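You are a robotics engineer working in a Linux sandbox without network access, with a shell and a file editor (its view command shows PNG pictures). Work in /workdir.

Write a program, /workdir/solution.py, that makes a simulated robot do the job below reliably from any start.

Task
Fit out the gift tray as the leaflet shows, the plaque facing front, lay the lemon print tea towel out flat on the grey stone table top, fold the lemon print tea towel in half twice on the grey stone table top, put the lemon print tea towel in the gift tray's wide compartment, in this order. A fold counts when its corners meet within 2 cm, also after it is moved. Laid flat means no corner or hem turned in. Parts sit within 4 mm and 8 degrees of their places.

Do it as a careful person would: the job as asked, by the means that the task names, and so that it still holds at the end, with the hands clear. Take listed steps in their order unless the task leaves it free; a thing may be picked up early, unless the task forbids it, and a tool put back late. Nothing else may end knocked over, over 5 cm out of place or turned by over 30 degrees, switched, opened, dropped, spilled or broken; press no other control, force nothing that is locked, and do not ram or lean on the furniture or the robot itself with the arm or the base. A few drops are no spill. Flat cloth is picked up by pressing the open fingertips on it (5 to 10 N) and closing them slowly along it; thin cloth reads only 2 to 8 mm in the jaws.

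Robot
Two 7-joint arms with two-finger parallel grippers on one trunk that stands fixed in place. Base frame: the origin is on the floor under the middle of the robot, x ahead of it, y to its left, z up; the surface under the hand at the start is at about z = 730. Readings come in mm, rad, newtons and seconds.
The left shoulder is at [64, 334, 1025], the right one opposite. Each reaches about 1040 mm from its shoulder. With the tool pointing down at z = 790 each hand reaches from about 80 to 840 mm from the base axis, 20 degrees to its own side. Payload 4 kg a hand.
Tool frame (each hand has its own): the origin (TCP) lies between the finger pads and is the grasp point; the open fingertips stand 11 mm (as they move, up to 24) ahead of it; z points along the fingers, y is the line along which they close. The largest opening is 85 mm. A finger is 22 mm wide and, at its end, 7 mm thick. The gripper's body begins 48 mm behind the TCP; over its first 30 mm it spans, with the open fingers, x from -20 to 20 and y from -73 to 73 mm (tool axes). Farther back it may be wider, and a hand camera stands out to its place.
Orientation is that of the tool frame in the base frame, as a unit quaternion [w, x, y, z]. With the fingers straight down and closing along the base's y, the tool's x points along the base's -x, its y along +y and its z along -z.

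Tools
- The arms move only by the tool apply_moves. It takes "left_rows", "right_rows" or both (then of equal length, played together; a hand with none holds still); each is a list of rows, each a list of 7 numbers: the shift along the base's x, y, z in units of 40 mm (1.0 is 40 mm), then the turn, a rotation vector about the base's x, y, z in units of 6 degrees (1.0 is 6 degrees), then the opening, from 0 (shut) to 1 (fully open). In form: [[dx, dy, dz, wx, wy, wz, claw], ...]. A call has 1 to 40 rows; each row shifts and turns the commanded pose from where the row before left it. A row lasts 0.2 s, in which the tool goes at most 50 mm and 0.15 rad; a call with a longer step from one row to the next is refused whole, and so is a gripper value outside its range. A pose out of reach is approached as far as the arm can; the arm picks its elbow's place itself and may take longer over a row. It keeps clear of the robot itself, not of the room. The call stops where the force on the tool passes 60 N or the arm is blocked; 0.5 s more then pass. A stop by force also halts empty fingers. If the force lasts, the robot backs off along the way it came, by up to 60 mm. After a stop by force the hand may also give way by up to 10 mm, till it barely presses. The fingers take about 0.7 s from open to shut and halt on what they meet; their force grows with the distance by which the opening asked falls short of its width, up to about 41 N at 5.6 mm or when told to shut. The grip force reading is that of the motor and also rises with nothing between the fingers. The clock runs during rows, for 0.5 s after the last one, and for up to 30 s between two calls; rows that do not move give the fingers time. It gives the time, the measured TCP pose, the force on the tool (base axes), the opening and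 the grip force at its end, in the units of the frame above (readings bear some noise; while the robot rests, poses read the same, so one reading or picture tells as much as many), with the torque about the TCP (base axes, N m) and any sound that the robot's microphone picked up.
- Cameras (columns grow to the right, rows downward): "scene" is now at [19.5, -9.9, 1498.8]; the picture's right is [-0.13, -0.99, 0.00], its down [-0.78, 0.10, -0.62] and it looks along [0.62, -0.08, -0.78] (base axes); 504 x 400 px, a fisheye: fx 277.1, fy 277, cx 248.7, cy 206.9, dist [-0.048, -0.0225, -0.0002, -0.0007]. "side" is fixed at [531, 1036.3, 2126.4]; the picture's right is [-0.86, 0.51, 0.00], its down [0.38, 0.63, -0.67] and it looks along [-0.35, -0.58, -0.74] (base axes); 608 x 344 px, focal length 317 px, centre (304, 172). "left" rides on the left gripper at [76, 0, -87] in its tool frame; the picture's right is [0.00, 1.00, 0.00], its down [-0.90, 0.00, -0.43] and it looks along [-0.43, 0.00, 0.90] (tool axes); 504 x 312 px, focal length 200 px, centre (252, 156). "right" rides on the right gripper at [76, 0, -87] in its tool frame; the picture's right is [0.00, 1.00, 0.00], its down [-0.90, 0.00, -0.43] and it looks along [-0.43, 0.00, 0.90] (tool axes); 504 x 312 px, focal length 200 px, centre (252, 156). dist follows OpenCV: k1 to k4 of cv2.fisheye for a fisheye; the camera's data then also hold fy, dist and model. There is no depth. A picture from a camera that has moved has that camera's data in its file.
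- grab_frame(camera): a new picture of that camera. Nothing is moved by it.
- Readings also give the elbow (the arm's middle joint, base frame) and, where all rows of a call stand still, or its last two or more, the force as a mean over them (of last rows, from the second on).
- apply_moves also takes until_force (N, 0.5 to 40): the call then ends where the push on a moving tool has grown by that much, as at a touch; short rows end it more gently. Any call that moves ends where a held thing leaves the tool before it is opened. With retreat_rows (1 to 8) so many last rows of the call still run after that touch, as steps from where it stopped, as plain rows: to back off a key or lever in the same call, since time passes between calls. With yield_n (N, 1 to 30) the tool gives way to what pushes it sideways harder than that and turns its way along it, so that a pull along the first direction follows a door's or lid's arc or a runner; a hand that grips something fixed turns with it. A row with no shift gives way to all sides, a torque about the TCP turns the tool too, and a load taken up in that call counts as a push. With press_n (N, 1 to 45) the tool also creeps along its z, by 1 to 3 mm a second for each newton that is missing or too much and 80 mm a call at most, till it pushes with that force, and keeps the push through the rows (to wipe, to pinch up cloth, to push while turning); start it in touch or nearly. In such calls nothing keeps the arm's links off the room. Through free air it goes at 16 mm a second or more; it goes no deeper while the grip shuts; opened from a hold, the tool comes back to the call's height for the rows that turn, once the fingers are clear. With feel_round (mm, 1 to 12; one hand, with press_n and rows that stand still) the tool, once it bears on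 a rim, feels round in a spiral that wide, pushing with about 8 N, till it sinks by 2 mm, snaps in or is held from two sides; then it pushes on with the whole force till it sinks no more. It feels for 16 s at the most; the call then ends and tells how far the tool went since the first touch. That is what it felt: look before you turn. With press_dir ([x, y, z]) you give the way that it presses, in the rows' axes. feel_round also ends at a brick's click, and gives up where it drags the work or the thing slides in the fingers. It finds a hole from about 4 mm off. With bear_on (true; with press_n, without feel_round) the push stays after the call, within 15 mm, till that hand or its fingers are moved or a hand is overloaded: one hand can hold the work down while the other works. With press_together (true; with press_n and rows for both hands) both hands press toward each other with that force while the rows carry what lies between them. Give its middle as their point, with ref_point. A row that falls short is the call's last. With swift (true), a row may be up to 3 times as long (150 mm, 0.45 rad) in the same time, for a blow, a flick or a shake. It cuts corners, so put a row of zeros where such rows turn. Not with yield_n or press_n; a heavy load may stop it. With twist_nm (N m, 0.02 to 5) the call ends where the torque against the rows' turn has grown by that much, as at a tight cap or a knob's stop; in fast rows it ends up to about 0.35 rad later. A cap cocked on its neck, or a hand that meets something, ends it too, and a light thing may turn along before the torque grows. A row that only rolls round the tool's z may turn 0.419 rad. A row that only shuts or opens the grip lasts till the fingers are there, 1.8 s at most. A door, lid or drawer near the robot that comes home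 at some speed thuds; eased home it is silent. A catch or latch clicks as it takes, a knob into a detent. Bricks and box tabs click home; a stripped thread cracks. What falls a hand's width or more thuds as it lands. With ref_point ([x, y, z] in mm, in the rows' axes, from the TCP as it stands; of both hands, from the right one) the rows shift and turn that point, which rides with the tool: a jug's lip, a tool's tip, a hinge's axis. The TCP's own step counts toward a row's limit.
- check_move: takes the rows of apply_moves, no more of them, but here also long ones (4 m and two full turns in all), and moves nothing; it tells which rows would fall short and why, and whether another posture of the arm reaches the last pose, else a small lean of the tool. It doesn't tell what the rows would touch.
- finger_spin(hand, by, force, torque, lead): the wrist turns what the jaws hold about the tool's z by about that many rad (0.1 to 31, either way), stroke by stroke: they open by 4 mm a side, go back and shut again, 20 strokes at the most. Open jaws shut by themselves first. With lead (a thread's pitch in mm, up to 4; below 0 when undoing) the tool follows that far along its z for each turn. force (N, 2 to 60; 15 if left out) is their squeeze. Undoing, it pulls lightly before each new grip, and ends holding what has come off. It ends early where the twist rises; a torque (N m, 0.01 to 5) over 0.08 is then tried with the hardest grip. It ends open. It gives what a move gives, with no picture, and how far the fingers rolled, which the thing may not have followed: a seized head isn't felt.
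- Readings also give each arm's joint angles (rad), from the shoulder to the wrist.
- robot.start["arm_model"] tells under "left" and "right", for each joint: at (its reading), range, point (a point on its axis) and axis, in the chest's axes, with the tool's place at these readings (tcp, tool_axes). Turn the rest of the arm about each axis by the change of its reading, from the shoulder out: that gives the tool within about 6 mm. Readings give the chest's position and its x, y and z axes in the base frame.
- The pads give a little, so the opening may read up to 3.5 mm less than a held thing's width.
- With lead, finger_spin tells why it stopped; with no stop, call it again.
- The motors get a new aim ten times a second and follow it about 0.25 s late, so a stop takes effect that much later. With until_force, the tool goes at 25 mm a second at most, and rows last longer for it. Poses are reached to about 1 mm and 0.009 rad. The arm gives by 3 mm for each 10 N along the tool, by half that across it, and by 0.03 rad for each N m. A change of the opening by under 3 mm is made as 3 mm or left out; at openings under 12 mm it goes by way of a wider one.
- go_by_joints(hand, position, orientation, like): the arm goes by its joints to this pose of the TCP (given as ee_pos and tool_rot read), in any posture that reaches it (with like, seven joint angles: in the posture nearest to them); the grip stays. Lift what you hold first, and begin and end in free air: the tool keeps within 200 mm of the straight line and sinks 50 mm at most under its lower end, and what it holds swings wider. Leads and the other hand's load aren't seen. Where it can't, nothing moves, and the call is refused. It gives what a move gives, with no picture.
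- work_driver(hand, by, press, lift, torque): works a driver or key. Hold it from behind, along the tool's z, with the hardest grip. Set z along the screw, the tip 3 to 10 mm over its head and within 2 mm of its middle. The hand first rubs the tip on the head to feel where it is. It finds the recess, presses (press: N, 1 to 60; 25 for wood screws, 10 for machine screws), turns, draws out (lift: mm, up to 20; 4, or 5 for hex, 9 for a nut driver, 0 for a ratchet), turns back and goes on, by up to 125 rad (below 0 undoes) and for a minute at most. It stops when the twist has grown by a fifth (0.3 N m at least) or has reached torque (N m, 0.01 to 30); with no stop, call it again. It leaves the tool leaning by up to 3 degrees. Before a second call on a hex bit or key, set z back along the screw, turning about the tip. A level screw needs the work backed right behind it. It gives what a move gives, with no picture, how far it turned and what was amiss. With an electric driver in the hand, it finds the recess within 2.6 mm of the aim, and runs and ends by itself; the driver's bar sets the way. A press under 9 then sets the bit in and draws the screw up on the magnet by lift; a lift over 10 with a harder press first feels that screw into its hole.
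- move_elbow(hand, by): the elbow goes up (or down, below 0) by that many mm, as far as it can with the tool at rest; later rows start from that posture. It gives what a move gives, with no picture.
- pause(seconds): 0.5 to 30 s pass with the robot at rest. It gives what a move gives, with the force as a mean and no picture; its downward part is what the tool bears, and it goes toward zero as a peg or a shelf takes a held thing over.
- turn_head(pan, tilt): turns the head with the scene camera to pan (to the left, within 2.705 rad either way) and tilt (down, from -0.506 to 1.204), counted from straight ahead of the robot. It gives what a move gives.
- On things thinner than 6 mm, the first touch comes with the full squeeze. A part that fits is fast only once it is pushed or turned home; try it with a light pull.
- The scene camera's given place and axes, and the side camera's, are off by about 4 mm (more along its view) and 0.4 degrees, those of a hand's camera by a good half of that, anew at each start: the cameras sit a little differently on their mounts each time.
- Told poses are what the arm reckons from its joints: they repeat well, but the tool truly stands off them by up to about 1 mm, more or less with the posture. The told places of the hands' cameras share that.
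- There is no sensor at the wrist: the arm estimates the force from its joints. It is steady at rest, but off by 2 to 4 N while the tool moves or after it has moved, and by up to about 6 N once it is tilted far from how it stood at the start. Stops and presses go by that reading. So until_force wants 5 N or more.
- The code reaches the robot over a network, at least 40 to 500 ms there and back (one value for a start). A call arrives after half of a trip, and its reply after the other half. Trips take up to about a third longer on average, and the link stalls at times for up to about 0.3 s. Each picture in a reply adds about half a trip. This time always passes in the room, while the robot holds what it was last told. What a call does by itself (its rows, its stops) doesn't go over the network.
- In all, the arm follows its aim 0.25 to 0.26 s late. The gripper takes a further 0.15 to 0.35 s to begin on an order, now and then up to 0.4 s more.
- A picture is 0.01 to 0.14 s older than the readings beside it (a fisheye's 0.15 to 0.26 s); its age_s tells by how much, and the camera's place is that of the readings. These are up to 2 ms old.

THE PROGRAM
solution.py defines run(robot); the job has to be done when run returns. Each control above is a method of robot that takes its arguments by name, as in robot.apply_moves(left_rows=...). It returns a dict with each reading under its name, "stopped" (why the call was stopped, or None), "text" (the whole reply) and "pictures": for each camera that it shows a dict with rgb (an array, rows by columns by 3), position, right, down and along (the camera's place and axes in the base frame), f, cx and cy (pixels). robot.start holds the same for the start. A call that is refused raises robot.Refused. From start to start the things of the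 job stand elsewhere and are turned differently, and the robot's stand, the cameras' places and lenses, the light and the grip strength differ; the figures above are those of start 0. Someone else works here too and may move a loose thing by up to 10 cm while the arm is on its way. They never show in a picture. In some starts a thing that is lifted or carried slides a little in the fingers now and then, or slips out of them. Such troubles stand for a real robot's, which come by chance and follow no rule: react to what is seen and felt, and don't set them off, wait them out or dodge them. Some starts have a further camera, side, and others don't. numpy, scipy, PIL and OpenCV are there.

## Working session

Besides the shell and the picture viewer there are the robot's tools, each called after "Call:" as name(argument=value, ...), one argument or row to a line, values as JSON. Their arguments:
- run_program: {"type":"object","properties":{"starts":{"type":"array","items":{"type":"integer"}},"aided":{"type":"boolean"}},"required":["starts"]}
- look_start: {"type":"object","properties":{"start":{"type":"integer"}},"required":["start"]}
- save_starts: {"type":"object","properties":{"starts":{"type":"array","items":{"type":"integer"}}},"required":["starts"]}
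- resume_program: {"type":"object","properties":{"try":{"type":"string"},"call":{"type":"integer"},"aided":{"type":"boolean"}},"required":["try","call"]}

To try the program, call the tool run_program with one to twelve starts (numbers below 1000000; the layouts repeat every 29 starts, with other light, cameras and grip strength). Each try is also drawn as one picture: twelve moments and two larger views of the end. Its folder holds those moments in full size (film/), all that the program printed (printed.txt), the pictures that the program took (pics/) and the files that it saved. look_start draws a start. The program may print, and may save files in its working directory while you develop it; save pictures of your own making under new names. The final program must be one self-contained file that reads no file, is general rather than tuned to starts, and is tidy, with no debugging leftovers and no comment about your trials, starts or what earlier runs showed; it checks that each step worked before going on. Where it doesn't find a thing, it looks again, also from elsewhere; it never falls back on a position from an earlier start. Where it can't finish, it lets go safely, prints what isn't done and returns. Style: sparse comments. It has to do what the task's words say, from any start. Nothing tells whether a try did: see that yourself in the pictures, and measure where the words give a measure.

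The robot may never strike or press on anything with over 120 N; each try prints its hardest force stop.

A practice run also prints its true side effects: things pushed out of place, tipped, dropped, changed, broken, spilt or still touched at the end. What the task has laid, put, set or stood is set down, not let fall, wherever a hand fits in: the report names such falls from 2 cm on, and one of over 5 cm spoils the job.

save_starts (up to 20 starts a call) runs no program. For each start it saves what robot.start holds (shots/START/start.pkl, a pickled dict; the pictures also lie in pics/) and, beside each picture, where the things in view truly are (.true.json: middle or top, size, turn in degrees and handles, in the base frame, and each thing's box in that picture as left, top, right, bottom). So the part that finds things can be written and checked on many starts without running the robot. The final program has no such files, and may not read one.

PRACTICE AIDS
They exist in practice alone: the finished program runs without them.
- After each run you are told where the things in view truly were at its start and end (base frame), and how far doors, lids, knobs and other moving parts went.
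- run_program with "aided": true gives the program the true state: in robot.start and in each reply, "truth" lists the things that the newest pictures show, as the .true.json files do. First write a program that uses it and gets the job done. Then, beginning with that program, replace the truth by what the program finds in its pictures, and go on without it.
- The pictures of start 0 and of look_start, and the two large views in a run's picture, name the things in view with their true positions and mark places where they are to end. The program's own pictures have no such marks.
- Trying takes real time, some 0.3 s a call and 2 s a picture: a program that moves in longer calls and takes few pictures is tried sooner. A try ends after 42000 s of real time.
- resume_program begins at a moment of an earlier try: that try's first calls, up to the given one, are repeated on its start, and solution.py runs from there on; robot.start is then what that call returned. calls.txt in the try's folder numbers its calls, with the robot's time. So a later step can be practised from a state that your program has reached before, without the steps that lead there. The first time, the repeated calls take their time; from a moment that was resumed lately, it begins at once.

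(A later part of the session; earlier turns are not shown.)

```bash
cd /workdir; cat xx.py xc.py x12.py x16.py ex.sh rf.sh ro.sh build.py x7.py
```

```text
def sides(c): q=c.squared(); return [round(norm(q[i]-q[(i+1)%4])) for i in range(4)]
def snaps(g,m='',cams=('right',)):
    for h in cams: g.frame(h)
    P('  ',m,'c=%d'%len(LOG),gaps(g),*['%s/%.0f'%(g.width(h),g.now[h+'_grasp_force']) for h in HANDS])
class Late(Exception): pass
class X(Dev):
    limit=3300
    def next_lay(s,c):
        if time.time()-T0>s.limit: raise Late
        return super().next_lay(c)
    def cloth_in(s,*a):
        c=super().cloth_in(*a)
        if s.width('left')<10>s.width('right'): cv2.imwrite('mid.png',show_cloth(c,cor(s))[:400][::-1,::-1]); s.mid=c
        return c
    def turn_over(s,f):
        tips={h:s.tip(h) for h in HANDS}; super().turn_over(f)
        P('   held',[round((f.across(t)[0]-t)@f.out) for t in tips.values()],'s',[round((t-f.hem[0])@f.along) for t in tips.values()],round(f.length),'slid',[L(min((n.tip-c for n in s.mid.tips),key=norm,default=UP)@s.pack.R[:,:2],0) for c in f.goal])
    def trace(s,*a): super().trace(*a); snaps(s,'traced')
    def edge_pinch(s,*a): super().edge_pinch(*a); snaps(s,'edge',tuple(a[0]))
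    def open_toward(s,*a): super().open_toward(*a); snaps(s,'opened',('left',))
    def carry(s,ways,*a,**k):
        r=super().carry(ways,*a,**k)
        if s.pack and len(ways['left'])!=6 or s.pack and abs(s.pack.yaw)>45: snaps(s,'carried',HANDS[2-len(ways):])
        return r
    def folded(s,size,slack):
        try: return super().folded(size,slack)
        finally: c=s.last; P('FOLD%d'%(1+(size==QUARTERED)),c.is_oblong(size,slack),sides(c),'%.2f'%(c.area/c.box()[1].prod()),gaps(s),L(s.pack.into(cor(s)),0) if size==QUARTERED and slack<30 else '',tw(s)['top_z']-730,'c=%d'%len(LOG))
    def is_stowed(s):
        t=s.tray; r=super().is_stowed(); P('TRAY',r,gaps(s),L(s.tray.into(cor(s)),0),tw(s)['top_z']-730,'moved',err(s.tray,t),'c=%d'%len(LOG)); return r
def C(g,m,cams=('right',)):
    for h in cams: g.frame(h)
    I=lambda v:str(np.round(v).astype(int).tolist()).replace(' ','')
    P(m,'c=%d'%len(LOG),gaps(g)[-1],I(g.tray.into(cor(g))),I([g.tray.into(g.pos(h)+TIP*g.rot(h)[:,2]) for h in HANDS]),*['%s/%.0f'%(g.width(h),g.now[h+'_grasp_force']) for h in HANDS])
@guarded
def run(robot):
    g=resumed(robot,X); g.pack=None; c=g.view_bed()
    if PARAMS: g.smooth(*c.gathers()); c=g.view_bed()
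    g.first_fold(c); g.second_fold(20); g.folded(QUARTERED,25); g.stow()
class Y(Dev):
    def squeeze(s,*a): super().squeeze(*a); C(s,'shut')
    def let_go(s,*a): C(s,'laid',('right',)); super().let_go(*a)
@guarded
def run(robot):
    globals().update(PARAMS)
    g=resumed(robot,Y); cloth=g.cloth_in([g.frame('right')])
    g.lift_in(cloth); C(g,'free',HANDS); P(tw(g)['top_z']-730)
(cat xx.py xc.py $1; echo "PARAMS=$2") > x_.py; python3 build.py x_.py ${3:-022_start66} ${4:-297} && python3 -m py_compile solution.py
r=$(ls runs | tail -1); sed -n '/FOLD1/,$p' runs/$r/out.txt | grep -v '^S[0-9]' | sed 's/, /,/g; s/\.0\([],]\)/\1/g' | cut -c1-170; python3 t34.py $r ${1:-70} | cut -c1-150; python3 sa.py $r 0.8 5 ${2:-25} 999; date
r=$(ls runs | tail -1); grep -v '^S[0-9]' runs/$r/out.txt | sed 's/, /,/g; s/\.0\([],]\)/\1/g' | cut -c1-170; python3 sa.py $r ${1:-0.8} ${2:-5} ${3:-0} 999; date
"""build.py EXP [RUN CALL]: solution.py from src + dev wrappers; embeds the state of RUN at CALL for a resume"""
import sys,glob,pickle,base64
txt=''.join(open(f).read() for f in sorted(glob.glob('src/[a-y]_*.py')))
state=None
if len(sys.argv)>2:
    from t8 import *
    run,call=sys.argv[2],int(sys.argv[3]); s=int(run.split('start')[1].split('_')[0]); Lg=pickle.load(open(f'runs/{run}/log.pkl','rb'))[:call]
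    state=next((e[2]['state'] for e in Lg[::-1] if 'state' in e[2]),None)
    if state is None:
        g=world(s%29); f=lambda p:(p.origin.tolist(),p.yaw); _,F=replay(run,Seer); o=[o for o in F if o[0]=='right'][-4]; prep(g,o)
        state=dict(table=f(g.table),tray=f(g.tray),board=f(g.board),leaflet=f(plc(LF[s%29])),mount=[0]*6,grey={'right':g.grey['right'].tolist()})
    st=start(s%29); state['start']={k:st[k] for k in ('arm_model','chest position','left_joint angles','right_joint angles')}; state['s']=s
txt+='\nSTATE=%r\n'%(state,)
open('solution.py','w').write(txt+''.join(open(f).read() for f in ('exp_head.py','exp_tray.py','exp_towel.py',sys.argv[1])))
def sides(c): q=c.quad(); return [round(norm(q[i]-q[(i+1)%4])) for i in range(4)]
def snaps(g,m=''):
    for h in HANDS: g.frame(h)
    P('  ',m,'c=%d'%len(LOG),gaps(g),g.width('left'),g.width('right'))
class Late(Exception): pass
class X(Dev):
    limit=3300
    def next_lay(s,c):
        if time.time()-T0>s.limit: raise Late
        return super().next_lay(c)
    def lay_pack(s,*a): snaps(s,'held'); super().lay_pack(*a)
    def play(s,tr,**k):
        r=super().play(tr,**k)
        if k.get('press_n')==6: P('   drawn',*['%s %s/%.0f'%(h,s.width(h),s.now[h+'_grasp_force']) for h in tr])
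        return r
    def carry(s,ways,*a,**k):
        r=super().carry(ways,*a,**k)
        if s.pack and len(ways['left'])>3: snaps(s,'laid')
        return r
@guarded
def run(robot):
    g=X(robot); v=int(abs(robot.start['left_ee_pos'][0])*10+abs(robot.start['right_ee_pos'][1])*10)
    try: g.fit_out()
    except Trouble as e: P('TRAY FAILED',e); g.clear_hands()
    P('DONE t',g.now['time'],'real %.0f'%(time.time()-T0)); P('TOWEL'); home=g.board; tray=g.tray
    g.shift_board(g.table.inner([625,g.table.into(home.origin)[1],0],-90)); t0=g.now['time']; g.towel=1
    try: g.spread()
    except (Late,Trouble): pass
    cloth=g.last; P('SPREAD',cloth.lies_flat(),round(g.now['time']-t0),sides(cloth))
    if cloth.area<0.85*LONG*SHORT: return
    g.first_fold(cloth); cloth=g.view_bed(g.pack.origin,380); P('FOLD1',cloth.box()[1].round(),sides(cloth),gaps(g))
    g.second_fold(cloth); cloth=g.view_bed(g.pack.origin,300); P('FOLD2',cloth.box()[1].round(),sides(cloth),gaps(g))
    g.shift_tray(g.serving_place()); cloth=g.view_bed(g.pack.origin,300)
    g.put_in_tray(cloth); g.wait('left'); g.look('right',g.tray.out([-46,0,0]),300); P('TRAY',gaps(g),L(g.tray.into(cor(g)),0))
    g.shift_tray(tray); g.shift_board(home); say(g,'HOME')
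```

```bash
cd /workdir; cat src/t_cloth.py src/u_towel.py
```

```text
LONG, SHORT = 450.0, 314.0
STITCH, INSET, FLAP = 3.0, 17.0, 53.0


def left_of(d):
    return np.cross(UP, d)


def unburnt(pic):
    """The picture with what is too bright for the camera counted as very bright."""
    colour = pic["colour"].copy()
    burnt = pic["rgb"][..., :2].min(-1) >= 249
    colour[burnt] *= np.maximum(1.35 / colour[burnt, :1], 1)
    return dict(pic, colour=colour)


def cloth_mask(colour, usable, step):
    """The towel and its stripe. Where glare takes the cream away, cloth is what is lighter than the table nearby."""
    light, yellow, red = tints(colour, 0.7)
    cream = opened((yellow > 0.13) & (red < 0.045) & (light > 0.3) & usable, 1)
    lemon = opened((yellow > 0.45) & (red < 0.03 + 0.08 * yellow) & usable, 1)
    bare = (usable & ~near(cream | (yellow < -0.16), 35 / step) & (light > 0.6)).astype(np.float32)
    ground = cv2.GaussianBlur(colour[..., 0] * bare, (0, 0), 25 / step) + 1e-4
    ground /= cv2.GaussianBlur(bare, (0, 0), 25 / step) + 1e-4
    bright = (colour[..., 0] > 1.13 * np.maximum(ground, 1)) & usable
    around = cv2.morphologyEx(colour[..., 0], cv2.MORPH_CLOSE, disc(9 / step))
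    stripe = (yellow < 0.03) & (colour[..., 0] < 0.72 * around) & closed(cream | bright, 9 / step)
    stripe |= (yellow < -0.2) & usable & near(cream | bright, 7 / step)
    glare = bright & (near(stripe, 11 / step) | near(lemon, 24 / step))
    parts = [b for b in blobs(closed(cream | stripe | lemon | glare, 2)) if (b & lemon).sum() > 300 / step ** 2]
    if not parts:
        raise Trouble("the towel is not in view")
    mask = opened(ndimage.binary_fill_holes(parts[0]), 2)
    return mask, stripe & mask


def outline_of(sheet, mask):
    """Evenly spaced points round a mask, with the mask to their left."""
    rim = max(cv2.findContours(mask.astype(np.uint8), cv2.RETR_EXTERNAL, cv2.CHAIN_APPROX_NONE)[0], key=len)
    line = sheet.point(ndimage.gaussian_filter1d(rim[:, 0, ::-1].astype(float), 1.5, axis=0, mode="wrap"))
    if np.cross(line, np.roll(line, -1, 0))[:, 2].sum() < 0:
        line = line[::-1]
    line = np.vstack([line, line[:1]])
    arc = np.r_[0, np.cumsum(np.linalg.norm(np.diff(line, axis=0), axis=1))]
    return np.stack([np.interp(np.arange(0, arc[-1], STITCH), arc, line[:, i]) for i in range(3)], 1)


class Nook:
    """A point of the outline with the ways onward and back from it; true for a corner of the towel itself."""

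    def __init__(self, index, tip, onward, back, true):
        self.index, self.tip, self.onward, self.back, self.true = index, tip, onward, back, true
        self.inward = unit(onward + back + 0.2 * left_of(onward - back))


class Line:
    """Two points to hang the towel from, left and right as seen toward its nearer end, with the flap between them and that end."""

    def __init__(self, left, right, flap, cost):
        self.ends, self.flap, self.cost = (left, right), flap, cost
        wide = norm(left - right) > SHORT + 10
        self.width, self.length = (LONG, SHORT) if wide else (SHORT, LONG)


class Cloth:
    """The towel as it shows from above: its outline, where that is a hem with its blue stripe, and its corners."""

    def __init__(self, sheet, colour, seen, allowed):
        self.sheet, self.colour, self.seen = sheet, colour, seen
        self.mask, self.stripe = cloth_mask(colour, seen & allowed, sheet.step)
        self.area = self.mask.sum() * sheet.step ** 2
        self.middle = sheet.points[self.mask].mean(0)
        self.depth = cv2.distanceTransform(self.mask.astype(np.uint8), cv2.DIST_L2, 5) * sheet.step
        self.outline = outline_of(sheet, self.mask)
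        way = unit(self.shifted(4) - self.shifted(-4))
        inside = self.outline + np.arange(5, 22, 1.5)[:, None, None] * left_of(way)
        striped = sheet.sample(self.stripe, inside).max(0) > 0.4
        self.hemmed = ndimage.uniform_filter1d(striped.astype(float), 11, mode="wrap") > 0.55
        a, b = unit(self.outline - self.shifted(-13)), unit(self.shifted(13) - self.outline)
        self.bend = np.degrees(np.arctan2(np.cross(a, b)[:, 2], (a * b).sum(1)))
        peaks = (self.bend > 52) & (self.bend == ndimage.maximum_filter1d(self.bend, 41, mode="wrap"))
        self.tips = [self.nook_at(k) for k in np.flatnonzero(peaks)]
        self.corners = [nook for nook in self.tips if nook.true]

    def shifted(self, count):
        return np.roll(self.outline, -count, 0)

    def nook_at(self, k):
        n, runs = len(self.outline), (np.arange(3, 24), -np.arange(3, 24))
        ways = [unit(self.outline[(k + run[15:]) % n].mean(0) - self.outline[(k + run[:5]) % n].mean(0)) for run in runs]
        true = min(self.hemmed[(k + run) % n].mean() for run in runs) > 0.7
        return Nook(k, self.outline[k], *ways, bool(true))

    def hem_lines(self):
        """For each end of the towel, the line nearest to it that joins two straight hems, if there is one."""
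        spots = np.flatnonzero(ndimage.minimum_filter1d(self.hemmed, 19, mode="wrap") & (abs(self.bend) < 16))
        if not len(spots):
            return
        points, ways = self.outline[spots], unit(self.shifted(10) - self.shifted(-10))[spots]
        along, across = (np.einsum("knx,kx->kn", self.outline - points[:, None], axis) for axis in (ways, left_of(ways)))
        ahead, behind = ((sense * along * (across < 45)).max(1) for sense in (1, -1))
        chords, forward = points - points[:, None], unit(ways[:, None] - ways)
        skew = abs((unit(chords) * forward).sum(-1))
        fits = (ways @ ways.T < -0.85) & ((chords * left_of(forward)).sum(-1) > 220) & (skew < 0.2)
        fits &= (np.minimum(ahead[:, None], behind) >= FLAP) & (np.maximum(ahead[:, None], behind) < 0.36 * (ahead + behind))
        while fits.any():
            i, j = np.unravel_index(np.where(fits, ahead[:, None] + behind + 100 * skew, np.inf).argmin(), fits.shape)
            end = np.roll(self.hemmed, -spots[i])[:(spots[j] - spots[i]) % len(self.outline)]
            sharp = sum(norm(corner.tip - points[k]) < 80 and self.blunt(corner) < 10 for corner in self.corners for k in (i, j))
            flap = max(ahead[i], behind[j])
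            yield Line(*(points[k] + INSET * left_of(ways[k]) for k in (j, i)), flap, flap / 20 - 2 * sharp - 3 * end.mean())
            fits &= forward @ forward[i, j] < 0.7

    def tip_lines(self, opening):
        """Lines between two outermost points; good ones are long, have little cloth ahead and hems behind them."""
        n, run = len(self.outline), np.arange(5, 40)
        for j, i in {tuple(int(np.argmax(self.outline @ direction(yaw + off))) for off in (50, -50)) for yaw in range(0, 360, 15)}:
            left, right = self.outline[[j, i]]
            forward = left_of(unit(right - left))
            worth = min(norm(left - right), SHORT) - max(norm(left - right) - LONG, 0) * 3 - 2 * ((self.outline - left) @ forward).max()
            worth += 90 * (self.hemmed[(j + run) % n].mean() + self.hemmed[i - run].mean())
            worth += 60 * sum(norm(corner.tip - tip) < 25 for corner in self.corners for tip in (left, right))
            yield Line(*(self.room_for(tip, forward, opening) for tip in (left, right)), 0, 20 - worth / 40)

    def room_for(self, tip, way, opening):
        """The point nearest to a tip at which both open fingertips stand on the cloth."""
        grid = np.stack(np.meshgrid(np.arange(-90, 91, 2.0), np.arange(-90, 91, 2.0), [0.0]), -1).reshape(-1, 3)
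        feet = np.array([s * (opening / 2 + 6) * way + t * 9 * left_of(way) for s in (-1, 1) for t in (-1, 1)])
        depth = self.sheet.sample(self.depth, tip + grid[:, None] + feet).min(1)
        return tip + grid[np.argmin(np.linalg.norm(grid, axis=1) + 1000 * (depth < 2))]

    def box(self):
        """The least rectangle round the outline: its frame, with y the axis nearer to the base's y, and its size."""
        middle, size, angle = cv2.minAreaRect(self.outline[:, :2].astype(np.float32))
        quarters = int(round(angle / 90))
        return Place(at(middle, self.middle[2]), angle - 90 * quarters), np.roll(size, quarters)

    def quad(self):
        """The four outermost points: near right, far right, far left, near left."""
        flat = self.box()[0].into(self.outline)
        return self.outline[np.argmax(flat[:, :2] @ np.array([[-1, 1, 1, -1], [-1, -1, 1, 1]]), 0)]

    def squared(self):
        """The same corners, taken where the sides next to them would meet."""
        quad, corners = self.quad(), []
        for corner, before, after in zip(quad, np.roll(quad, 1, 0), np.roll(quad, -1, 0)):
            ways = unit([before - corner, after - corner])
            normals = np.array([left_of(way) for way in ways])[:, :2]
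            points = np.array([self.rim(corner + 32 * way, inward)[:2] for way, inward in zip(ways, ways[::-1])])
            corners.append(at(np.linalg.pinv(normals) @ (normals * points).sum(1), corner[2]))
        return np.array(corners)

    def rim(self, point, inward):
        """Where the line through a point close to the outline crosses it."""
        line = self.outline - point
        close = (abs(line @ left_of(inward)) < 9) & (abs(line @ inward) < 60)
        return point + inward * (np.median(line[close] @ inward) if close.any() else 0)

    def across(self, a, b, inset):
        """On the line through two points close to the outline, the two that lie this far within it."""
        return np.array([self.rim(p, unit(q - p)) + inset * unit(q - p) for p, q in ((a, b), (b, a))])

    def blunt(self, corner):
        """How far a corner stays behind the point where its two hems would meet."""
        n = len(self.outline)
        a, b = (self.outline[(corner.index + run) % n].mean(0) for run in (np.arange(8, 24), -np.arange(8, 24)))
        normals = np.array([left_of(corner.onward), left_of(corner.back)])[:, :2]
        meet = np.linalg.lstsq(normals, [normals[0] @ a[:2], normals[1] @ b[:2]], rcond=None)[0]
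        return float((corner.tip[:2] - meet) @ corner.inward[:2])

    def is_open(self):
        return len(self.corners) == 4 and self.hemmed.mean() > 0.9 and self.area > 0.6 * LONG * SHORT

    def gathers(self):
        """For an open towel: by how much its most gathered side is short, and two points between which to pull that out."""
        tips = np.array([corner.tip - self.blunt(corner) * corner.inward for corner in self.corners])
        sides = np.linalg.norm(np.roll(tips, -1, 0) - tips, axis=1)
        short = np.maximum(np.roll([LONG, SHORT] * 2, int(sides[1::2].sum() > sides[::2].sum())) - sides, 1)
        k = short.argmax()
        a, b, c, d = np.roll(tips, -k, 0)
        share = max(short[k - 2] / (short[k] + short[k - 2]), 0.1)
        return short[k], self.across(a + share * (d - a), b + share * (c - b), 10)

    def is_oblong(self, size, slack):
        corners = self.squared()
        sides = np.linalg.norm(np.roll(corners, -1, 0) - corners, axis=1)
        return abs(sides - np.tile(size, 2)).max() < slack and abs(self.area / self.box()[1].prod() - 1) < 0.14

    def lies_flat(self, slack=9.0):
        return self.is_open() and self.hemmed.mean() > 0.98 and max(map(self.blunt, self.corners)) < 10 and self.gathers()[0] < slack


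PINCH = 50.0
RIDGE = 19.0


def closing(opening):
    """Claw values that shut slowly, and at the last in one step."""
    return np.minimum(np.r_[opening, np.linspace(opening, 11, int(opening / 4.5)), 0, 0, 0], opening) / JAW


def drape(start, end, hang):
    """(ahead, height, roll) for fingertips that draw what hangs under them over the table till it lies."""
    drag = end - start - hang
    return [(start, hang + 50, 0), (start + 5, hang + 22, 0), (start + 0.8 * drag + 8, hang - 22, 0),
            (end - 0.5 * hang, 0.48 * hang, 0), (end - 40, 32, 0), (end - 12, 14, 0), (end, 5, 0)]


def sweep(end, flap):
    """The last of a drape with a flap ahead of the fingers: back while that comes down, then on again."""
    return [(end - 0.35 * flap, flap + 14, 0), (end - 0.9 * flap - 10, 0.62 * flap, 0), (end - 1.5 * flap - 12, 8, 0), (end, 7, 0)]


class Lift:
    """Both hands go up from their pinches, swing round, and follow a path (ahead, height, roll) in a frame."""

    def __init__(self, tips, yaws, swing, place, path):
        self.tips, self.yaws, self.swing, self.place, self.path = tips, yaws, swing, place, path
        self.top = place.out([path[0][0], 0, path[0][1]])
        self.middle = (tips["left"] + tips["right"]) / 2

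    def stops(self, span, centres):
        arms = {h: tip - self.middle if span is None else unit(tip - self.middle) * span / 2 for h, tip in self.tips.items()}
        return {h: [(centre + turn(UP, turned) @ arms[h], self.yaws[h] + turned,
                     np.radians(roll) * direction(self.place.yaw + 90 + turned - self.swing)) for centre, turned, roll in centres]
                for h in HANDS}

    def rise(self, span=None, roll=0.0, shares=(0.05, 0.95, 1)):
        return self.stops(span, [(at(self.middle, self.middle[2] + t * (self.top - self.middle)[2]), 0, (1 - t) * roll) for t in shares])

    def onward(self, span=None):
        way = at(self.top - self.middle, 0)
        shares = np.sin(np.linspace(0, np.pi / 2, int(max(norm(way) / 19, abs(self.swing) / 4.5, 3)))) ** 2
        centres = [(self.top - (1 - t) * way, t * self.swing, 0) for t in shares]
        centres += [(self.place.out([ahead, 0, height]), self.swing, roll) for ahead, height, roll in self.path[:1] * 7 + self.path]
        return self.stops(span, centres)


class Clother(Slider):
    """Pinches, carries and lays down cloth."""

    def front(self, u, shift=0.0, low=60.0, high=345.0, yaw=0.0):
        """A place on the table in front of the robot, as far as these bounds along the table allow."""
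        return self.table.inner([u, np.clip(self.table.into([460, 0, 0])[1] + shift, low, high), 0], yaw)

    @property
    def bed(self):
        return self.front(230)

    def wait(self, h):
        """Holds a hand up beside the bed, over the table."""
        spot = self.bed.out([60, SIDE[h] * 340, 300])
        self.travel(h, *self.holding(h, spot, self.arm[h].azimuth(spot)), self.floor() + 200, JAW)

    def cloth_in(self, pics, anywhere=False):
        sheet = Sheet(self.table, (-40, -340), (620, 640), 1.5)
        allowed = (self.room(sheet.points + 2 * UP) > 0) | (self.table.into(sheet.points)[..., 0] < 1) | anywhere
        return Cloth(sheet, *sheet.draw([unburnt(pic) for pic in pics], 3), allowed)

    def cloth_seen(self, h, target, distance, yaws, whole=True):
        """Looks at the towel from above; from further places too if the whole is wanted and some is not clear."""
        pics, cloth = [], None
        for attempt in range(4):
            pics.append(self.look(h, target, distance, yaws))
            try:
                cloth = self.cloth_in(pics)
            except Trouble:
                target = self.bed.out([0, 220 * (-1) ** attempt, 0])
                continue
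            rim = near(cloth.mask, 4) & (cloth.depth < 6)
            hidden = rim & (~cloth.seen | (cloth.sheet.glare(cloth.colour) > 1.17) & (attempt == 0))
            if hidden.sum() < 25 or not whole:
                break
            target = self.bed.into(cloth.sheet.points[blobs(hidden)[0]].mean(0))
            target = self.bed.out(np.clip(target, [-110, -220, 0], [210, 160, 0]))
        if cloth is None:
            raise Trouble("the towel is not found")
        return cloth

    def view_bed(self, target=None, distance=440.0):
        self.withdraw()
        self.wait("left")
        return self.cloth_seen("right", self.bed.origin if target is None else target, distance, self.bed.yaw + np.array([0, -15, 15]))

    def holding(self, h, tip, yaw, lean=(0, 0, 0), level=False):
        """The pose with the fingertips at a point; level keeps both tips equally high."""
        R = joined(yaw, lean)
        p, R = self.arm[h].eased(tip, R, TIP, R[:, 1] if level else None, 50 if level else 76)
        if not level and tip[2] < self.floor() + 12:
            even = self.holding(h, tip, yaw, R[:, 1] * (R[:, 1] @ lean), True)
            if self.arm[h].strain(*even) < 0.8 and even[1][2, 0] > -0.5:
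                return even
        low = p[2] + TIP * R[2, 2] - 11 * abs(R[2, 0]) - 7 * abs(R[2, 1]) - self.floor()
        return p + max(0, -low) * UP, R

    def tip(self, h):
        p, R = self.aim[h]
        return p + TIP * R[:, 2]

    def yaw(self, h):
        return split(self.aim[h][1])[0]

    def pinch_cost(self, h, tip, yaw, opening=PINCH, lean=(0, 0, 0)):
        p, R = self.holding(h, at(tip, self.floor()), yaw, lean, True)
        if R[2, 0] < -0.5:
            return np.inf, (p, R)
        return self.cost(h, p, R, opening, room=15) + 3 * (1 + R[2, 2]), (p, R)

    def aside(self, h, p, R):
        """A pose above this one and off to the hand's own side, clear of the other arm."""
        tip = at(p + TIP * R[:, 2], self.floor() + 110) + [0, 110 * SIDE[h], 0]
        return self.dodged(h, *self.holding(h, tip, split(R)[0]))

    def approach(self, poses, opening, gap=20.0):
        crowded = len(poses) == 2 and self.apart(poses) < 140 and max(norm(self.pos(h) - p) for h, (p, _) in poses.items()) > 70
        for h, (p, R) in poses.items():
            stop = self.aside(h, p, R) if crowded else (p + gap * UP, R)
            self.travel(h, *stop, self.floor() + 130 * (norm(self.pos(h) - p) > 70), opening)
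        if crowded and self.move({h: [(p + z * UP, R) for z in (90, gap)] for h, (p, R) in poses.items()}):
            raise Trouble("the hands do not get to the towel together")

    def withdraw(self):
        if self.apart(self.aim) < 140:
            self.move({h: [self.aside(h, *self.aim[h])] for h in HANDS})

    def stand_on(self, poses, opening):
        self.approach(poses, opening, 28)
        for h, (p, _) in poses.items():
            self.touch(h, p - 14 * UP)

    def pinch(self, poses, opening):
        """Pinches the cloth under these poses; folds that spring out of the closing jaws do not matter."""
        self.stand_on(poses, opening)
        for attempt in range(3):
            with suppress(Slipped):
                return self.play({h: [(at(p, self.aim[h][0][2]), R, claw) for claw in closing(opening)] for h, (p, R) in poses.items()},
                                 press_n=8, press_dir=DOWN)
            opening = min(map(self.width, poses))

    def let_go(self, hands, opening=PINCH, rise=90.0):
        self.grip(hands, opening, rows=2)
        self.move({h: [(self.aim[h][0] + z * UP, None) for z in (15, rise)] for h in hands}, step=25)

    def paired(self, stops):
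        """Poses for both hands at their stops, leant apart as far as is needed to keep the arms clear of each other."""
        sideways = 3 * ramp(stops[0][0][2] - self.floor(), 50, 150)
        axis, options = left_of(unit(unit(stops[0][0] - stops[1][0]) + [0, sideways, 0])), []
        for angle in np.radians(range(0, 28, 3)):
            poses = {h: self.holding(h, tip, yaw, lean + SIDE[h] * angle * axis) for h, (tip, yaw, lean) in zip(HANDS, stops)}
            options.append((self.apart(poses), poses))
            if options[-1][0] > 38:
                break
        return max(options, key=lambda option: option[0])[1]

    def posed(self, ways):
        if len(ways) == 1:
            return {h: [self.holding(h, *stop) for stop in way] for h, way in ways.items()}
        pairs = [self.paired(stops) for stops in zip(ways["left"], ways["right"])]
        return {h: [poses[h] for poses in pairs] for h in HANDS}

    def carry(self, ways, step=30.0, **options):
        """Moves fingertips that hold cloth through lists of (point, yaw, lean)."""
        stopped = self.move(self.posed(ways), step=step, **options)
        if min(self.width(h) for h in ways) < 0.4:
            raise Slipped("the towel slips out of the fingers")
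        if stopped and not options:
            raise Trouble("the arms do not get through with the towel: " + stopped)
        return stopped

    def way_cost(self, ways):
        """Counts strain, lack of room, and how far the hands have to lean otherwise than wanted, most of all near the table."""
        poses, cost = self.posed(ways), 0
        for h in HANDS:
            for (p, R), (tip, yaw, lean) in zip(poses[h], ways[h]):
                off = (1 - R[:, 2] @ joined(yaw, lean)[:, 2]) * (12 if tip[2] < self.floor() + 60 else 2)
                cost = max(cost, self.cost(h, p, R, 10, room=15 - 11 * bool(lean.any())) + off)
        gap = min(self.apart(dict(zip(HANDS, pair))) for pair in zip(*poses.values()))
        return cost + (np.inf if gap < 25 else max(0, 1 - gap / 60))

    def best_lift(self, pairs, lays, span=None):
        """The easiest way to lift by one of these pairs of points and to lay down by one of these (frame, path), with its cost.
        A pair's first point comes to lie on the frame's left."""
        lifts, best = [], (np.inf, None)
        for pair, hands in product(pairs, (HANDS, HANDS[::-1])):
            tips, ridge = dict(zip(hands, pair)), heading(pair[0] - pair[1])
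            for sides in ((0, 180), (180, 180), (0, 0), (180, 0)):
                yaws = dict(zip(hands, ridge + np.array(sides)))
                costs, poses = zip(*(self.pinch_cost(h, tips[h], yaws[h]) for h in HANDS))
                for rank, (place, path) in enumerate(lays if self.apart(dict(zip(HANDS, poses))) > 20 else []):
                    lift = Lift(tips, yaws, wrap(place.yaw + 90 - ridge), place, path)
                    ways = {h: way[:1] + way[::-4] for h, way in lift.onward(span).items()}
                    twist = max(abs(wrap(yaw - self.arm[h].azimuth(p))) for h in HANDS for p, yaw, _ in ways[h])
                    lifts.append((sum(costs) + rank / 20 + (twist / 140) ** 8 + abs(lift.swing) / 300, lift, ways))
        for cost, lift, ways in sorted(lifts, key=lambda option: option[0]):
            if cost < best[0]:
                best = min(best, (cost + self.way_cost(ways), lift), key=lambda option: option[0])
        return best

    def pinch_both(self, lift, openings, least=1.5):
        """Pinches with both hands, and anew with one that holds too little."""
        hands = HANDS[::-1]
        for opening in openings:
            self.pinch({h: self.pinch_cost(h, lift.tips[h], lift.yaws[h])[1] for h in hands}, opening)
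            hands = [h for h in hands if self.width(h) < least]
            if not hands:
                return
            self.let_go(hands, opening, rise=28)
        raise Trouble("the fingers get no hold on the towel")

    def put_down(self):
        """Sets down whatever cloth a hand still holds."""
        for h in HANDS:
            self.aim[h] = self.pose(h)
        low = [h for h in HANDS if self.tip(h)[2] < self.floor() + 160 and self.room(at(self.tip(h), self.floor())) > 30]
        if low:
            self.move({h: [(self.pos(h) - max(self.tip(h)[2] - self.floor() - 25, 0) * UP, None)] for h in low}, step=25)
            self.let_go(low)
        holding = [h for h in HANDS if 0.4 < self.width(h) < 20]
        if len(holding) == 1:
            self.wait(other(holding[0]))
        if holding:
            span = min(norm(self.tip("left") - self.tip("right")), 300) if len(holding) > 1 else 160
            spots = {h: self.bed.out([-30, SIDE[h] * span / 2, 30]) for h in holding}
            self.move(self.posed({h: [(at(spot, z), self.arm[h].azimuth(spot), np.zeros(3))
                                      for z in (max(self.tip(h)[2], spot[2] + 150), spot[2])] for h, spot in spots.items()}), step=30)
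            self.let_go(holding)


class Spreader(Clother):
    """Spreads the towel: hung from a line near one end, as on a clothesline, it is drawn over the table and laid down."""

    def has_room(self, place, behind, length, width):
        """Whether a cloth lies on the table there, with nothing in its way from this far behind its middle."""
        lying = self.table.into(place.out(grid_of((-length / 2, length / 2), (-width / 2, width / 2), (0,))))
        swept = place.out(grid_of(np.linspace(-behind, length / 2, 9), np.linspace(-width / 2, width / 2, 7), (2,)))
        return lying[:, 0].min() > 15 and lying[:, 1].max() < TABLE_HALF - 20 and self.room(swept, ("tray", "board", "leaflet")).min() > 12

    def lays(self, line):
        held = max(line.flap, 30)
        start, end = -line.length / 2 - 75, line.length / 2 - held
        path = drape(start, end, line.length - held - RIDGE)
        if line.flap:
            path = [stop for stop in path if stop[1] > line.flap + 10] + sweep(end, line.flap - RIDGE)
        yaws = (90, -90) if line.length == LONG else (0, 180)
        places = [self.front(240 if yaw == 0 else 205, shift, yaw=yaw) for shift in (0, 50, -50, 100) for yaw in yaws]
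        return [(place, path) for place in places if self.has_room(place, -start, line.length, line.width)][:6]

    def next_lay(self, cloth):
        """The best line that both hands reach and the lift by it, if there is one."""
        best = (np.inf, None)
        for line in sorted([*cloth.hem_lines(), *cloth.tip_lines(PINCH)], key=lambda line: line.cost)[:8]:
            if line.cost + 0.5 < best[0]:
                pairs = [line.ends] if line.flap else [line.ends, line.ends[::-1]]
                cost, lift = self.best_lift(pairs, self.lays(line), line.width - 2 * INSET)
                best = min(best, (line.cost + cost / 2, (line, lift)), key=lambda option: option[0])
        return best[1]

    def lay_anew(self, line, lift):
        self.pinch_both(lift, (PINCH, 58))
        self.carry(lift.rise(), 40)
        span, whole = norm(np.subtract(*line.ends)), line.width - 2 * INSET - 3
        if span < whole - 5:
            taut = self.carry(lift.rise(whole, shares=(1,)), 10, until_force=7)
            span = norm(self.tip("left") - self.tip("right")) - 5 * bool(taut)
        self.carry(lift.onward(span))
        self.let_go(HANDS)

    def smooth(self, slack, ends):
        """Draws a pleat out with the shut fingers of both hands, which slide on the cloth once it is taut."""
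        pull, options = unit(ends[0] - ends[1]) * (slack / 2 + 7), []
        for hands, sides in product((HANDS, HANDS[::-1]), product((90, -90), repeat=2)):
            ways = {h: [(at(end + t * sense * pull, self.floor()), heading(pull) + side, np.zeros(3)) for t in (0, 1)]
                    for h, end, sense, side in zip(hands, ends, (1, -1), sides)}
            twist = sum(abs(wrap(way[0][1] - self.arm[h].azimuth(way[0][0]))) for h, way in ways.items())
            options.append((self.way_cost(ways) + twist / 400, ways))
        cost, ways = min(options, key=lambda option: option[0])
        if cost == np.inf:
            raise Trouble("the hands do not reach the towel together")
        poses = self.posed(ways)
        self.stand_on({h: poses[h][0] for h in HANDS[::-1]}, 0)
        self.move({h: [self.aim[h], (self.aim[h][0] + b[0] - a[0], b[1])] for h, (a, b) in poses.items()}, step=6, press_n=6, press_dir=DOWN)
        self.move({h: [(self.aim[h][0] + 70 * UP, None)] for h in HANDS}, step=25)

    def loosen(self, cloth):
        """Hangs the towel from one hand and draws it out along the table."""
        options = []
        for nook, h, side in product(cloth.tips, HANDS, range(0, 360, 45)):
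            yaw = heading(nook.inward) + side
            tip = cloth.room_for(nook.tip, direction(yaw + 90), PINCH)
            cost, pose = self.pinch_cost(h, tip, yaw)
            twist = wrap(yaw - self.arm[h].azimuth(tip))
            options.append((cost + norm(tip - nook.tip) / 30 + (twist / 90) ** 2 - 2 * nook.true, h, pose, tip, twist))
        cost, h, pose, tip, twist = min(options, key=lambda option: option[0])
        if cost == np.inf:
            raise Lost("the towel lies out of reach")
        self.park(other(h), 30)
        self.pinch({h: pose}, PINCH)
        place = self.front(190, yaw=90 * SIDE[h])
        stops = [tip + z * UP for z in (20, 200, 400)] + [place.out([ahead, 0, z]) for ahead, z, _ in drape(-230, 230, 400)]
        self.carry({h: [(p, self.arm[h].azimuth(p) + twist, np.zeros(3)) for p in stops]}, 40)
        self.let_go([h])

    def spread(self, tries=28):
        best = idle = pulls = 0
        for attempt in range(tries):
            cloth = self.view_bed()
            if cloth.lies_flat(10 + 3 * pulls):
                return cloth
            try:
                if cloth.is_open() and pulls < 4 and cloth.gathers()[0] >= 10 + 3 * pulls:
                    pulls += 1
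                    self.smooth(*cloth.gathers())
                    continue
                share, pulls = cloth.area / (LONG * SHORT), 0
                best, idle = (share, 0) if share > min(best + 0.05, 0.75) else (best, idle + 1)
                lay = idle < 2 + (len(cloth.corners) > 2) and self.next_lay(cloth)
                if lay:
                    self.lay_anew(*lay)
                else:
                    best = 0
                    self.loosen(cloth)
            except Lost:
                raise
            except Trouble:
                self.put_down()
        raise Lost("the towel does not come to lie flat")
```

```bash
cd /workdir; cat src/d_motion.py exp_head.py exp_tray.py exp_towel.py
```

```text
class Mover(Rig):
    """Moves that mind the arms' reach and the room."""

    def __init__(self, robot):
        super().__init__(robot)
        self.arm = {h: Arm(h, robot.start) for h in HANDS}
        self.table = None
        self.solids = {}
        self.load = {}

    def floor(self):
        return self.table.origin[2]

    def room(self, points, only=None):
        """How far these points of the table lie from the named things, or from all and the table's front edge."""
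        gaps = [distance(points) for name in only or self.solids if name != "arm" for distance in self.solids.get(name, [])]
        return np.min(gaps + [self.table.into(points)[..., 0] + 1000 * bool(only)], axis=0)

    def clearance(self, h, p, R, opening, skip=(), load=None):
        points, radii = self.arm[h].balls(p, R, opening)
        if load is not None:
            points, radii = np.vstack([points, load @ R.T + p]), np.r_[radii, np.zeros(len(load))]
        gaps = [(distance(points) - radii).min() for name, group in self.solids.items() if name not in skip
                for distance in group]
        return min(gaps, default=100.0)

    def apart(self, poses):
        (a, ra), (b, rb) = (self.arm[h].balls(*poses[h], 50) for h in HANDS)
        return float((np.linalg.norm(a[:, None] - b[None], axis=-1) - ra[:, None] - rb[None]).min())

    def cost(self, h, p, R, opening, skip=(), rises=(0,), room=12.0):
        """Infinite for a pose out of reach or in collision; small for an easy one with room around it."""
        strain = max(self.arm[h].strain(p + rise * UP, R) for rise in rises)
        if strain >= 1:
            return np.inf
        gap = min(self.clearance(h, p + rise * UP, R, opening, skip) for rise in rises)
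        return np.inf if gap < 1 else strain ** 2 + 3 * max(0, 1 - gap / room) ** 2

    def there(self, h, p, R, mm=6.0, degrees=3.0):
        return norm(self.pos(h) - p) < mm and np.degrees(norm(rotvec(R @ self.rot(h).T))) < degrees

    def raise_elbow(self, h, slack=60.0):
        p, R = self.pose(h)
        top = self.arm[h].elbow(p - HAND_LENGTH * R[:, 2])
        elbow = np.array(self.now[h + "_elbow"])
        if norm(top - elbow) > slack:
            self.call("move_elbow", hand=h, by=float(max(top[2] - elbow[2], 0) + 10))

    def wake(self):
        """Turns both wrists toward the middle of their range and raises the elbows."""
        axes = {h: self.robot.start["arm_model"][h]["axis"][6] for h in HANDS}
        self.move({h: [(None, turn(axes[h], -np.degrees(self.joints(h)[6]) / 2) @ self.rot(h))] for h in HANDS})
        for h in HANDS:
            self.raise_elbow(h)

    def unwind(self, h):
        """Brings a wrist that has rolled over back to its usual side."""
        joints = self.joints(h)
        if abs(joints[4]) < 1.9:
            return
        u, v, z = self.table.into(self.pos(h))
        self.aim[h] = self.pose(h)
        self.move({h: [(self.table.out([u, v, max(z, 200)]), None), (self.table.out([min(u, 300), max(v, -250), max(z, 200)]), None)]})
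        p = self.table.out([200, 250 if h == "left" else -120, 300])
        R = tool(self.arm[h].azimuth(p))
        x, y, z, w = Rotation.from_matrix(R).as_quat()
        try:
            self.call("go_by_joints", hand=h, position=p.tolist(), orientation=[w, x, y, z], like=list(self.robot.start[h + "_joint angles"]))
        except self.robot.Refused:
            raise Trouble(f"the {h} wrist cannot be turned back") from None
        self.aim[h] = self.pose(h)

    def route(self, h, p, R, height):
        p0, R0 = self.aim[h]
        a, b = (at(p0, max(p0[2], height)), R0), (at(p, max(p[2], height)), R)
        fine, kept = self.arm[h].between(a, b) + [b], [a]
        for pose, (q, S) in zip(fine, fine[1:]):
            if norm(q - kept[-1][0]) > 44 or np.degrees(norm(rotvec(S @ kept[-1][1].T))) > 7.9:
                kept.append(pose)
        return [a] + [self.dodged(h, *pose) for pose in kept[1:]] + [b, (np.asarray(p, float), R)]

    def dodged(self, h, p, R):
        """A pose on the way, shifted off the wall and the leaflet as far as is needed."""
        low = [name for name in self.solids if name not in ("room", "leaflet")]
        for shift in sorted(((u, v, 0) for u in range(-120, 61, 20) for v in range(0, 221, 20)), key=norm):
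            q = p + self.table.R @ shift
            if self.clearance(h, q, R, JAW, low, self.load.get(h)) > 18 and (not any(shift) or self.arm[h].strain(q, R) < 1):
                return q, R
        return p, R

    def stages(self, h, way):
        """The elbow drifts sideways as the hand turns, so near a wall the way is cut into short stages."""
        stages, turned = [[]], 0.0
        for (_, before, *_), pose in zip(way[:1] + way, way):
            elbow = self.arm[h].elbow(pose[0] - HAND_LENGTH * pose[1][:, 2])
            turned += np.degrees(norm(rotvec(pose[1] @ before.T)))
            if turned > max(20, (self.room(elbow, ["room"]) - 60) / 1.5):
                stages, turned = stages + [[]], 0.0
            stages[-1].append(pose)
        return stages

    def travel(self, h, p, R, height=0.0, opening=None, step=45.0):
        """Goes to a pose by way of the given height."""
        for attempt in range(3):
            self.unwind(h)
            claw = self.claw[h] if opening is None else opening / JAW
            way = [(q, S, claw) for q, S in self.route(h, p, R, height)]
            for k, stage in enumerate(self.stages(h, [way[0][:2]] + way[1:])):
                if k:
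                    self.raise_elbow(h, 25)
                stopped = self.move({h: stage}, step=step)
                if stopped:
                    break
            if self.there(h, p, R):
                return self.raise_elbow(h, 25 if self.room(np.array(self.now[h + "_elbow"]), ["room"]) < 170 else 60)
            self.aim[h] = self.pose(h)
            back = unit(at(self.arm[h].shoulder + [420, 0, 0] - self.pos(h), 0))
            self.go(h, self.pos(h) + 25 * back + [0, 0, 20 if self.pos(h)[2] < 1000 else -20])
            self.raise_elbow(h)
        raise Trouble(f"the {h} hand does not get to {np.round(p)}")

    def touch(self, h, p, force=6.0):
        """Moves toward p till something is met; tells whether it was."""
        return bool(self.go(h, p, until_force=force))

    def view_pose(self, h, target, distance, yaws=None, pitch=15.0):
        """A pose whose camera has the target in the part of the picture that the fingers leave free."""
        arm, best = self.arm[h], (np.inf, None)
        base = arm.azimuth(target)
        for rank, yaw in enumerate(base + np.arange(-150, 151, 30) if yaws is None else yaws):
            for extra in (0, -15, 15, 30, 45):
                R = tool(yaw, pitch + extra)
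                p = target - distance * (R @ unit([-0.22, 0, 1])) - R @ CAMERA_AT
                cost = self.cost(h, p, R, JAW, room=35) + abs(extra) / 25
                cost += np.degrees(norm(rotvec(R @ self.aim[h][1].T))) / 250 if yaws is None else rank / 10
                best = min(best, (cost, (p, R)), key=lambda b: b[0])
        if best[1] is None:
            raise Trouble(f"no view of {np.round(target)} for the {h} hand")
        return best[1]

    def look(self, h, target, distance, yaws=None, pitch=15.0):
        p, R = self.view_pose(h, np.asarray(target, float), distance, yaws, pitch)
        self.travel(h, p, R, min(p[2], 880), None if h in self.load else JAW)
        return self.frame(h)

    def park(self, h, wide=20):
        arm = self.arm[h]
        u, v, z = self.table.into(at(arm.shoulder + 420 * direction(wide if h == "left" else -wide), 1080))
        p = self.table.out([u, max(v, -440), z])
        self.travel(h, p, tool(arm.azimuth(p)), 880)
import time,pickle
LOG=[]; TRUTH={}
_call=Rig.call
OUT=open('out.txt','w')
def P(*a): print(*a,file=OUT,flush=True)
def call(self,name,**a):
    t=time.time(); r=_call(self,name,**a)
    for o in r.get('truth') or []: TRUTH[o['name']]=o
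    LOG.append((name,a,{k:v for k,v in r.items() if k!='pictures'},time.time()-t))
    if name=='grab_frame': pickle.dump(LOG,open('log.pkl','wb'))
    odd=[l[:130] for l in r['text'].split('\n') if 'short' in l or ('stopped' in l and 'as was asked' not in l)]
    if odd and name!='check_move': P('  !',len(LOG),odd)
    return r
Rig.call=call
def thing(g,n):
    for o in g.robot.start.get('truth') or []: TRUTH.setdefault(o['name'],o)
    for t in TRUTH.values():
        if n in t['name']: return t
NAMES={'divider':'tray divider','plaque':'gift plaque','candle':'citrus candle','green cup':'green gift cup','yellow cup':'yellow gift cup','blue cup':'blue gift cup'}
def err(a,b): return np.r_[b.into(a.origin)[:2],wrap(a.yaw-b.yaw)].round(1).tolist() if a is not None else None
def plc(o): return Place(at(o['centre'],730),o['yaw'])
def true_place(g,part):
    o=thing(g,NAMES[part.name]); return Place(o['centre'],o['yaw']-(90 if part is PLAQUE else 0),o['tilt'] if o['tilt']>10 else 0)
def L(v,n=1): return np.round(v,n).tolist()
T0=time.time()
def guarded(f):
    def run(robot):
        try: f(robot)
        except Exception:
            import traceback; P(traceback.format_exc()[-200:])
        pickle.dump(LOG,open('log.pkl','wb'))
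    return run
def tdiff(g,part,pl):
    o=thing(g,NAMES[part.name])
    if pl is None or o is None: return None
    d=pl.into(o['centre']) if not part.round else np.array(o['centre'])-pl.origin
    return '%s%s'%(L(d),' tilt%d/%.0f'%(o['tilt'],pl.tilt) if o['tilt']>2 or pl.tilt>2 else '')
def tag(*t): LOG[-1][2]['tag']=tuple((x.origin,x.R) if isinstance(x,Place) else x for x in t)
class TrayDev:
    def take_stock(s,pic,parts):
        LOG[-1][2]['mount']=s.mount; super().take_stock(pic,parts); bad=[p.name for p in parts if p not in s.places or thing(s,NAMES[p.name]) and norm(s.places[p].origin-thing(s,NAMES[p.name])['centre'])>5]
        if bad: P('stock',bad)
    def plan(s,part):
        c,f=super().plan(part); P(part.name,c.hand[0],'cost %.1f'%c.cost,PITCHES[c.pitch],'w%.0f'%c.across,'seat' if f else 'bench%.0f'%c.target.place.tilt,'c%d'%len(LOG)); return c,f
    def confirmed(s,pic,part,place,*a):
        tag('near',part.name,place); r=super().confirmed(pic,part,place,*a)
        if r is None: f,sc=s.fitted([pic],part,place); P('    unconfirmed %.2f'%sc,L(f.origin-place.origin),'true',tdiff(s,part,place))
        return r
    def sighted(s,c,o):
        r=super().sighted(c,o); P('    see',tdiff(s,c.part,r)); return r
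    def insert(s,c):
        n=len(LOG); r=super().insert(c); P('    down',r,L(s.pos('right')[2]-c.end()[0][2]),[k for e in LOG[n:] for k in('press_n','feel_round') if k in e[1]]); return r
    def is_seated(s,part):
        r=super().is_seated(part); tag('after',part.name); o=thing(s,NAMES[part.name])
        P('    seated',r,*((L(plc(thing(s,'wooden gift')).into(o['centre'])-part.seat),o['tilt']) if o else ())); return r
    def peer(s,part,place,eye):
        r=super().peer(part,place,eye); tag('peer',part.name,place,eye); P('    peer %.2f'%r[1],tdiff(s,part,r[0])); return r
    def advance(s,part):
        try: return super().advance(part)
        except Trouble as e: P('    TROUBLE',str(e)[4:],'c%d'%len(LOG),L(s.table.into(s.pos('right')),0),s.width('right')); raise
def tw(g): return thing(g,'towel')
def cor(g): return np.array(tw(g)['own_corners'])
T0=time.time()
def say(g,m):
    P('%s c=%d t=%.0f r=%.0f'%(m,len(LOG),g.now['time'],time.time()-T0),(g.table.into(cor(g))).round().astype(int).tolist(),tw(g)['lies_open'],g.width('left'),g.width('right'))
def show_cloth(c,extra=()):
    im=np.clip(c.colour*150,0,255).astype(np.uint8)[...,::-1].copy(); im[~c.seen]//=3
    ix=lambda p:tuple(int(v) for v in np.round(c.sheet.index(p)[::-1]))
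    for p,h in zip(c.outline,c.hemmed):
        if not h: cv2.circle(im,ix(p),1,(255,0,255),-1)
    for n in c.tips: cv2.circle(im,ix(n.tip),7,(0,0,255) if n.true else (255,255,255),2)
    for p in extra: cv2.drawMarker(im,ix(np.array(p)),(0,0,0),cv2.MARKER_TILTED_CROSS,9,1)
    return im
def calls():
    return len(LOG)
class Dev(TrayDev,Packer):
    n=0; im=None
    def frame(s,c):
        r=super().frame(c); f=lambda p:(p.origin.tolist(),p.yaw)
        if getattr(s,'towel',0): LOG[-1][2]['state']=dict(table=f(s.table),tray=f(s.tray),board=f(s.board),leaflet=f(s.leaflet),pack=s.pack and f(s.pack),mount=s.mount.tolist(),grey={k:v.tolist() for k,v in s.grey.items()})
        return r
    def save(s):
        k=int(np.clip(s.last.sheet.index(s.last.middle)[1]-204,0,s.im.shape[1]-407)); cv2.imwrite('cloth_%02d.png'%s.n,s.im[:400,k:k+407][::-1,::-1])
    def cloth_seen(s,*a,**k):
        c=super().cloth_seen(*a,**k); s.n+=1; s.last=c; s.im=show_cloth(c,cor(s)); s.save()
        q=c.corners; say(s,'S%d%s a=%.2f n=%d'%(s.n,a[0][0],c.area/LONG/SHORT,len(q))+(' %s %s hem=%.2f'%([round(norm(a.tip-b.tip)) for a,b in zip(q,q[1:]+q[:1])],[round(c.blunt(k)) for k in q],c.hemmed.mean()) if len(q)==4 else ''))
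        return c
    def pinch(s,poses,*a,**k):
        for h,pose in poses.items() if s.im is not None else ():
            tip=pose[0]+TIP*pose[1][:,2]; ix=lambda p:tuple(int(v) for v in np.round(s.last.sheet.index(p)[::-1]))
            o=(a[0] if a else PINCH)/2+3
            for e in (o,-o): cv2.line(s.im,ix(tip+e*pose[1][:,1]-11*unit(at(pose[1][:,0],0))),ix(tip+e*pose[1][:,1]+11*unit(at(pose[1][:,0],0))),(255,0,0) if h=='left' else (0,0,0),3)
            s.save()
        w=super().pinch(poses,*a,**k); P('   pinch',*['%s %s/%.0f'%(h,s.width(h),s.now[h+'_grasp_force']) for h in poses]); return w
    def slide(s,name,a,b,*k):
        n=len(LOG); tr=lambda:plc(thing(s,'wooden gift' if name=='tray' else 'cup board')); e0=err(a,tr()); r=super().slide(name,a,b,*k)
        P('   slid',name,'seen',e0,round(norm(a.origin-b.origin)),round(wrap(b.yaw-a.yaw)),'F',max(round(norm(e[2].get(h+'_contact_force',0))) for e in LOG[n:] for h in HANDS),'MISS'*(r is a)); return r
    def carry(s,ways,*a,**k):
        r=super().carry(ways,*a,**k)
        if k: P('   stretched',[s.width(h) for h in ways],'%.0f'%norm(s.tip('left')-s.tip('right')),'taut' if r else '')
        return r
    def lay_anew(s,line,lift):
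        P('   lay flap %.0f cost %.1f span %.0f yaw %.0f swing %.0f'%(line.flap,line.cost,norm(np.subtract(*line.ends)),wrap(lift.place.yaw-s.table.yaw),lift.swing)); super().lay_anew(line,lift)
    def smooth(s,a,b): P('   smooth %.0f %.0f'%(a,norm(b[0]-b[1]))); super().smooth(a,b)
    def loosen(s,c): P('   loosen'); super().loosen(c)
    def put_down(s):
        import traceback; P('   put_down',traceback.format_exc().split('\n')[-2][11:]); super().put_down()
def gaps(g):
    c=cor(g); return sorted(round(norm(c[i]-c[j])) for i in range(4) for j in range(i))
class Again:
    def __init__(s,robot):
        s.r=robot; s.start=dict(robot.start); s.start.update(robot.pause(seconds=0.5)); now=dict(s.start); s.start.update(STATE['start']); s.now=now
        s.start['pictures']={'scene':{'position':np.array([20,0,1499.])}}; s.start['truth']=robot.start.get('truth')
    def __getattr__(s,k): return getattr(s.r,k)
def resumed(robot,cls=Dev):
    r=Again(robot); g=cls(r); g.now.update(r.now); S=STATE
    g.set_table(Place(*S['table'])); g.set_tray(Place(*S['tray'])); g.set_board(Place(*S['board'])); g.leaflet=Place(*S['leaflet'])
    g.solids["leaflet"]=[easel(g.leaflet,(-215,-104,-50),(215,96,270),26)]; g.mount=np.array(S['mount'],float); g.grey={k:np.array(v) for k,v in S['grey'].items()}
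    g.towel=1; g.pack=S.get('pack') and Place(*S['pack'])
    for p in PARTS: g.note(p,g.seat(p))
    return g
```

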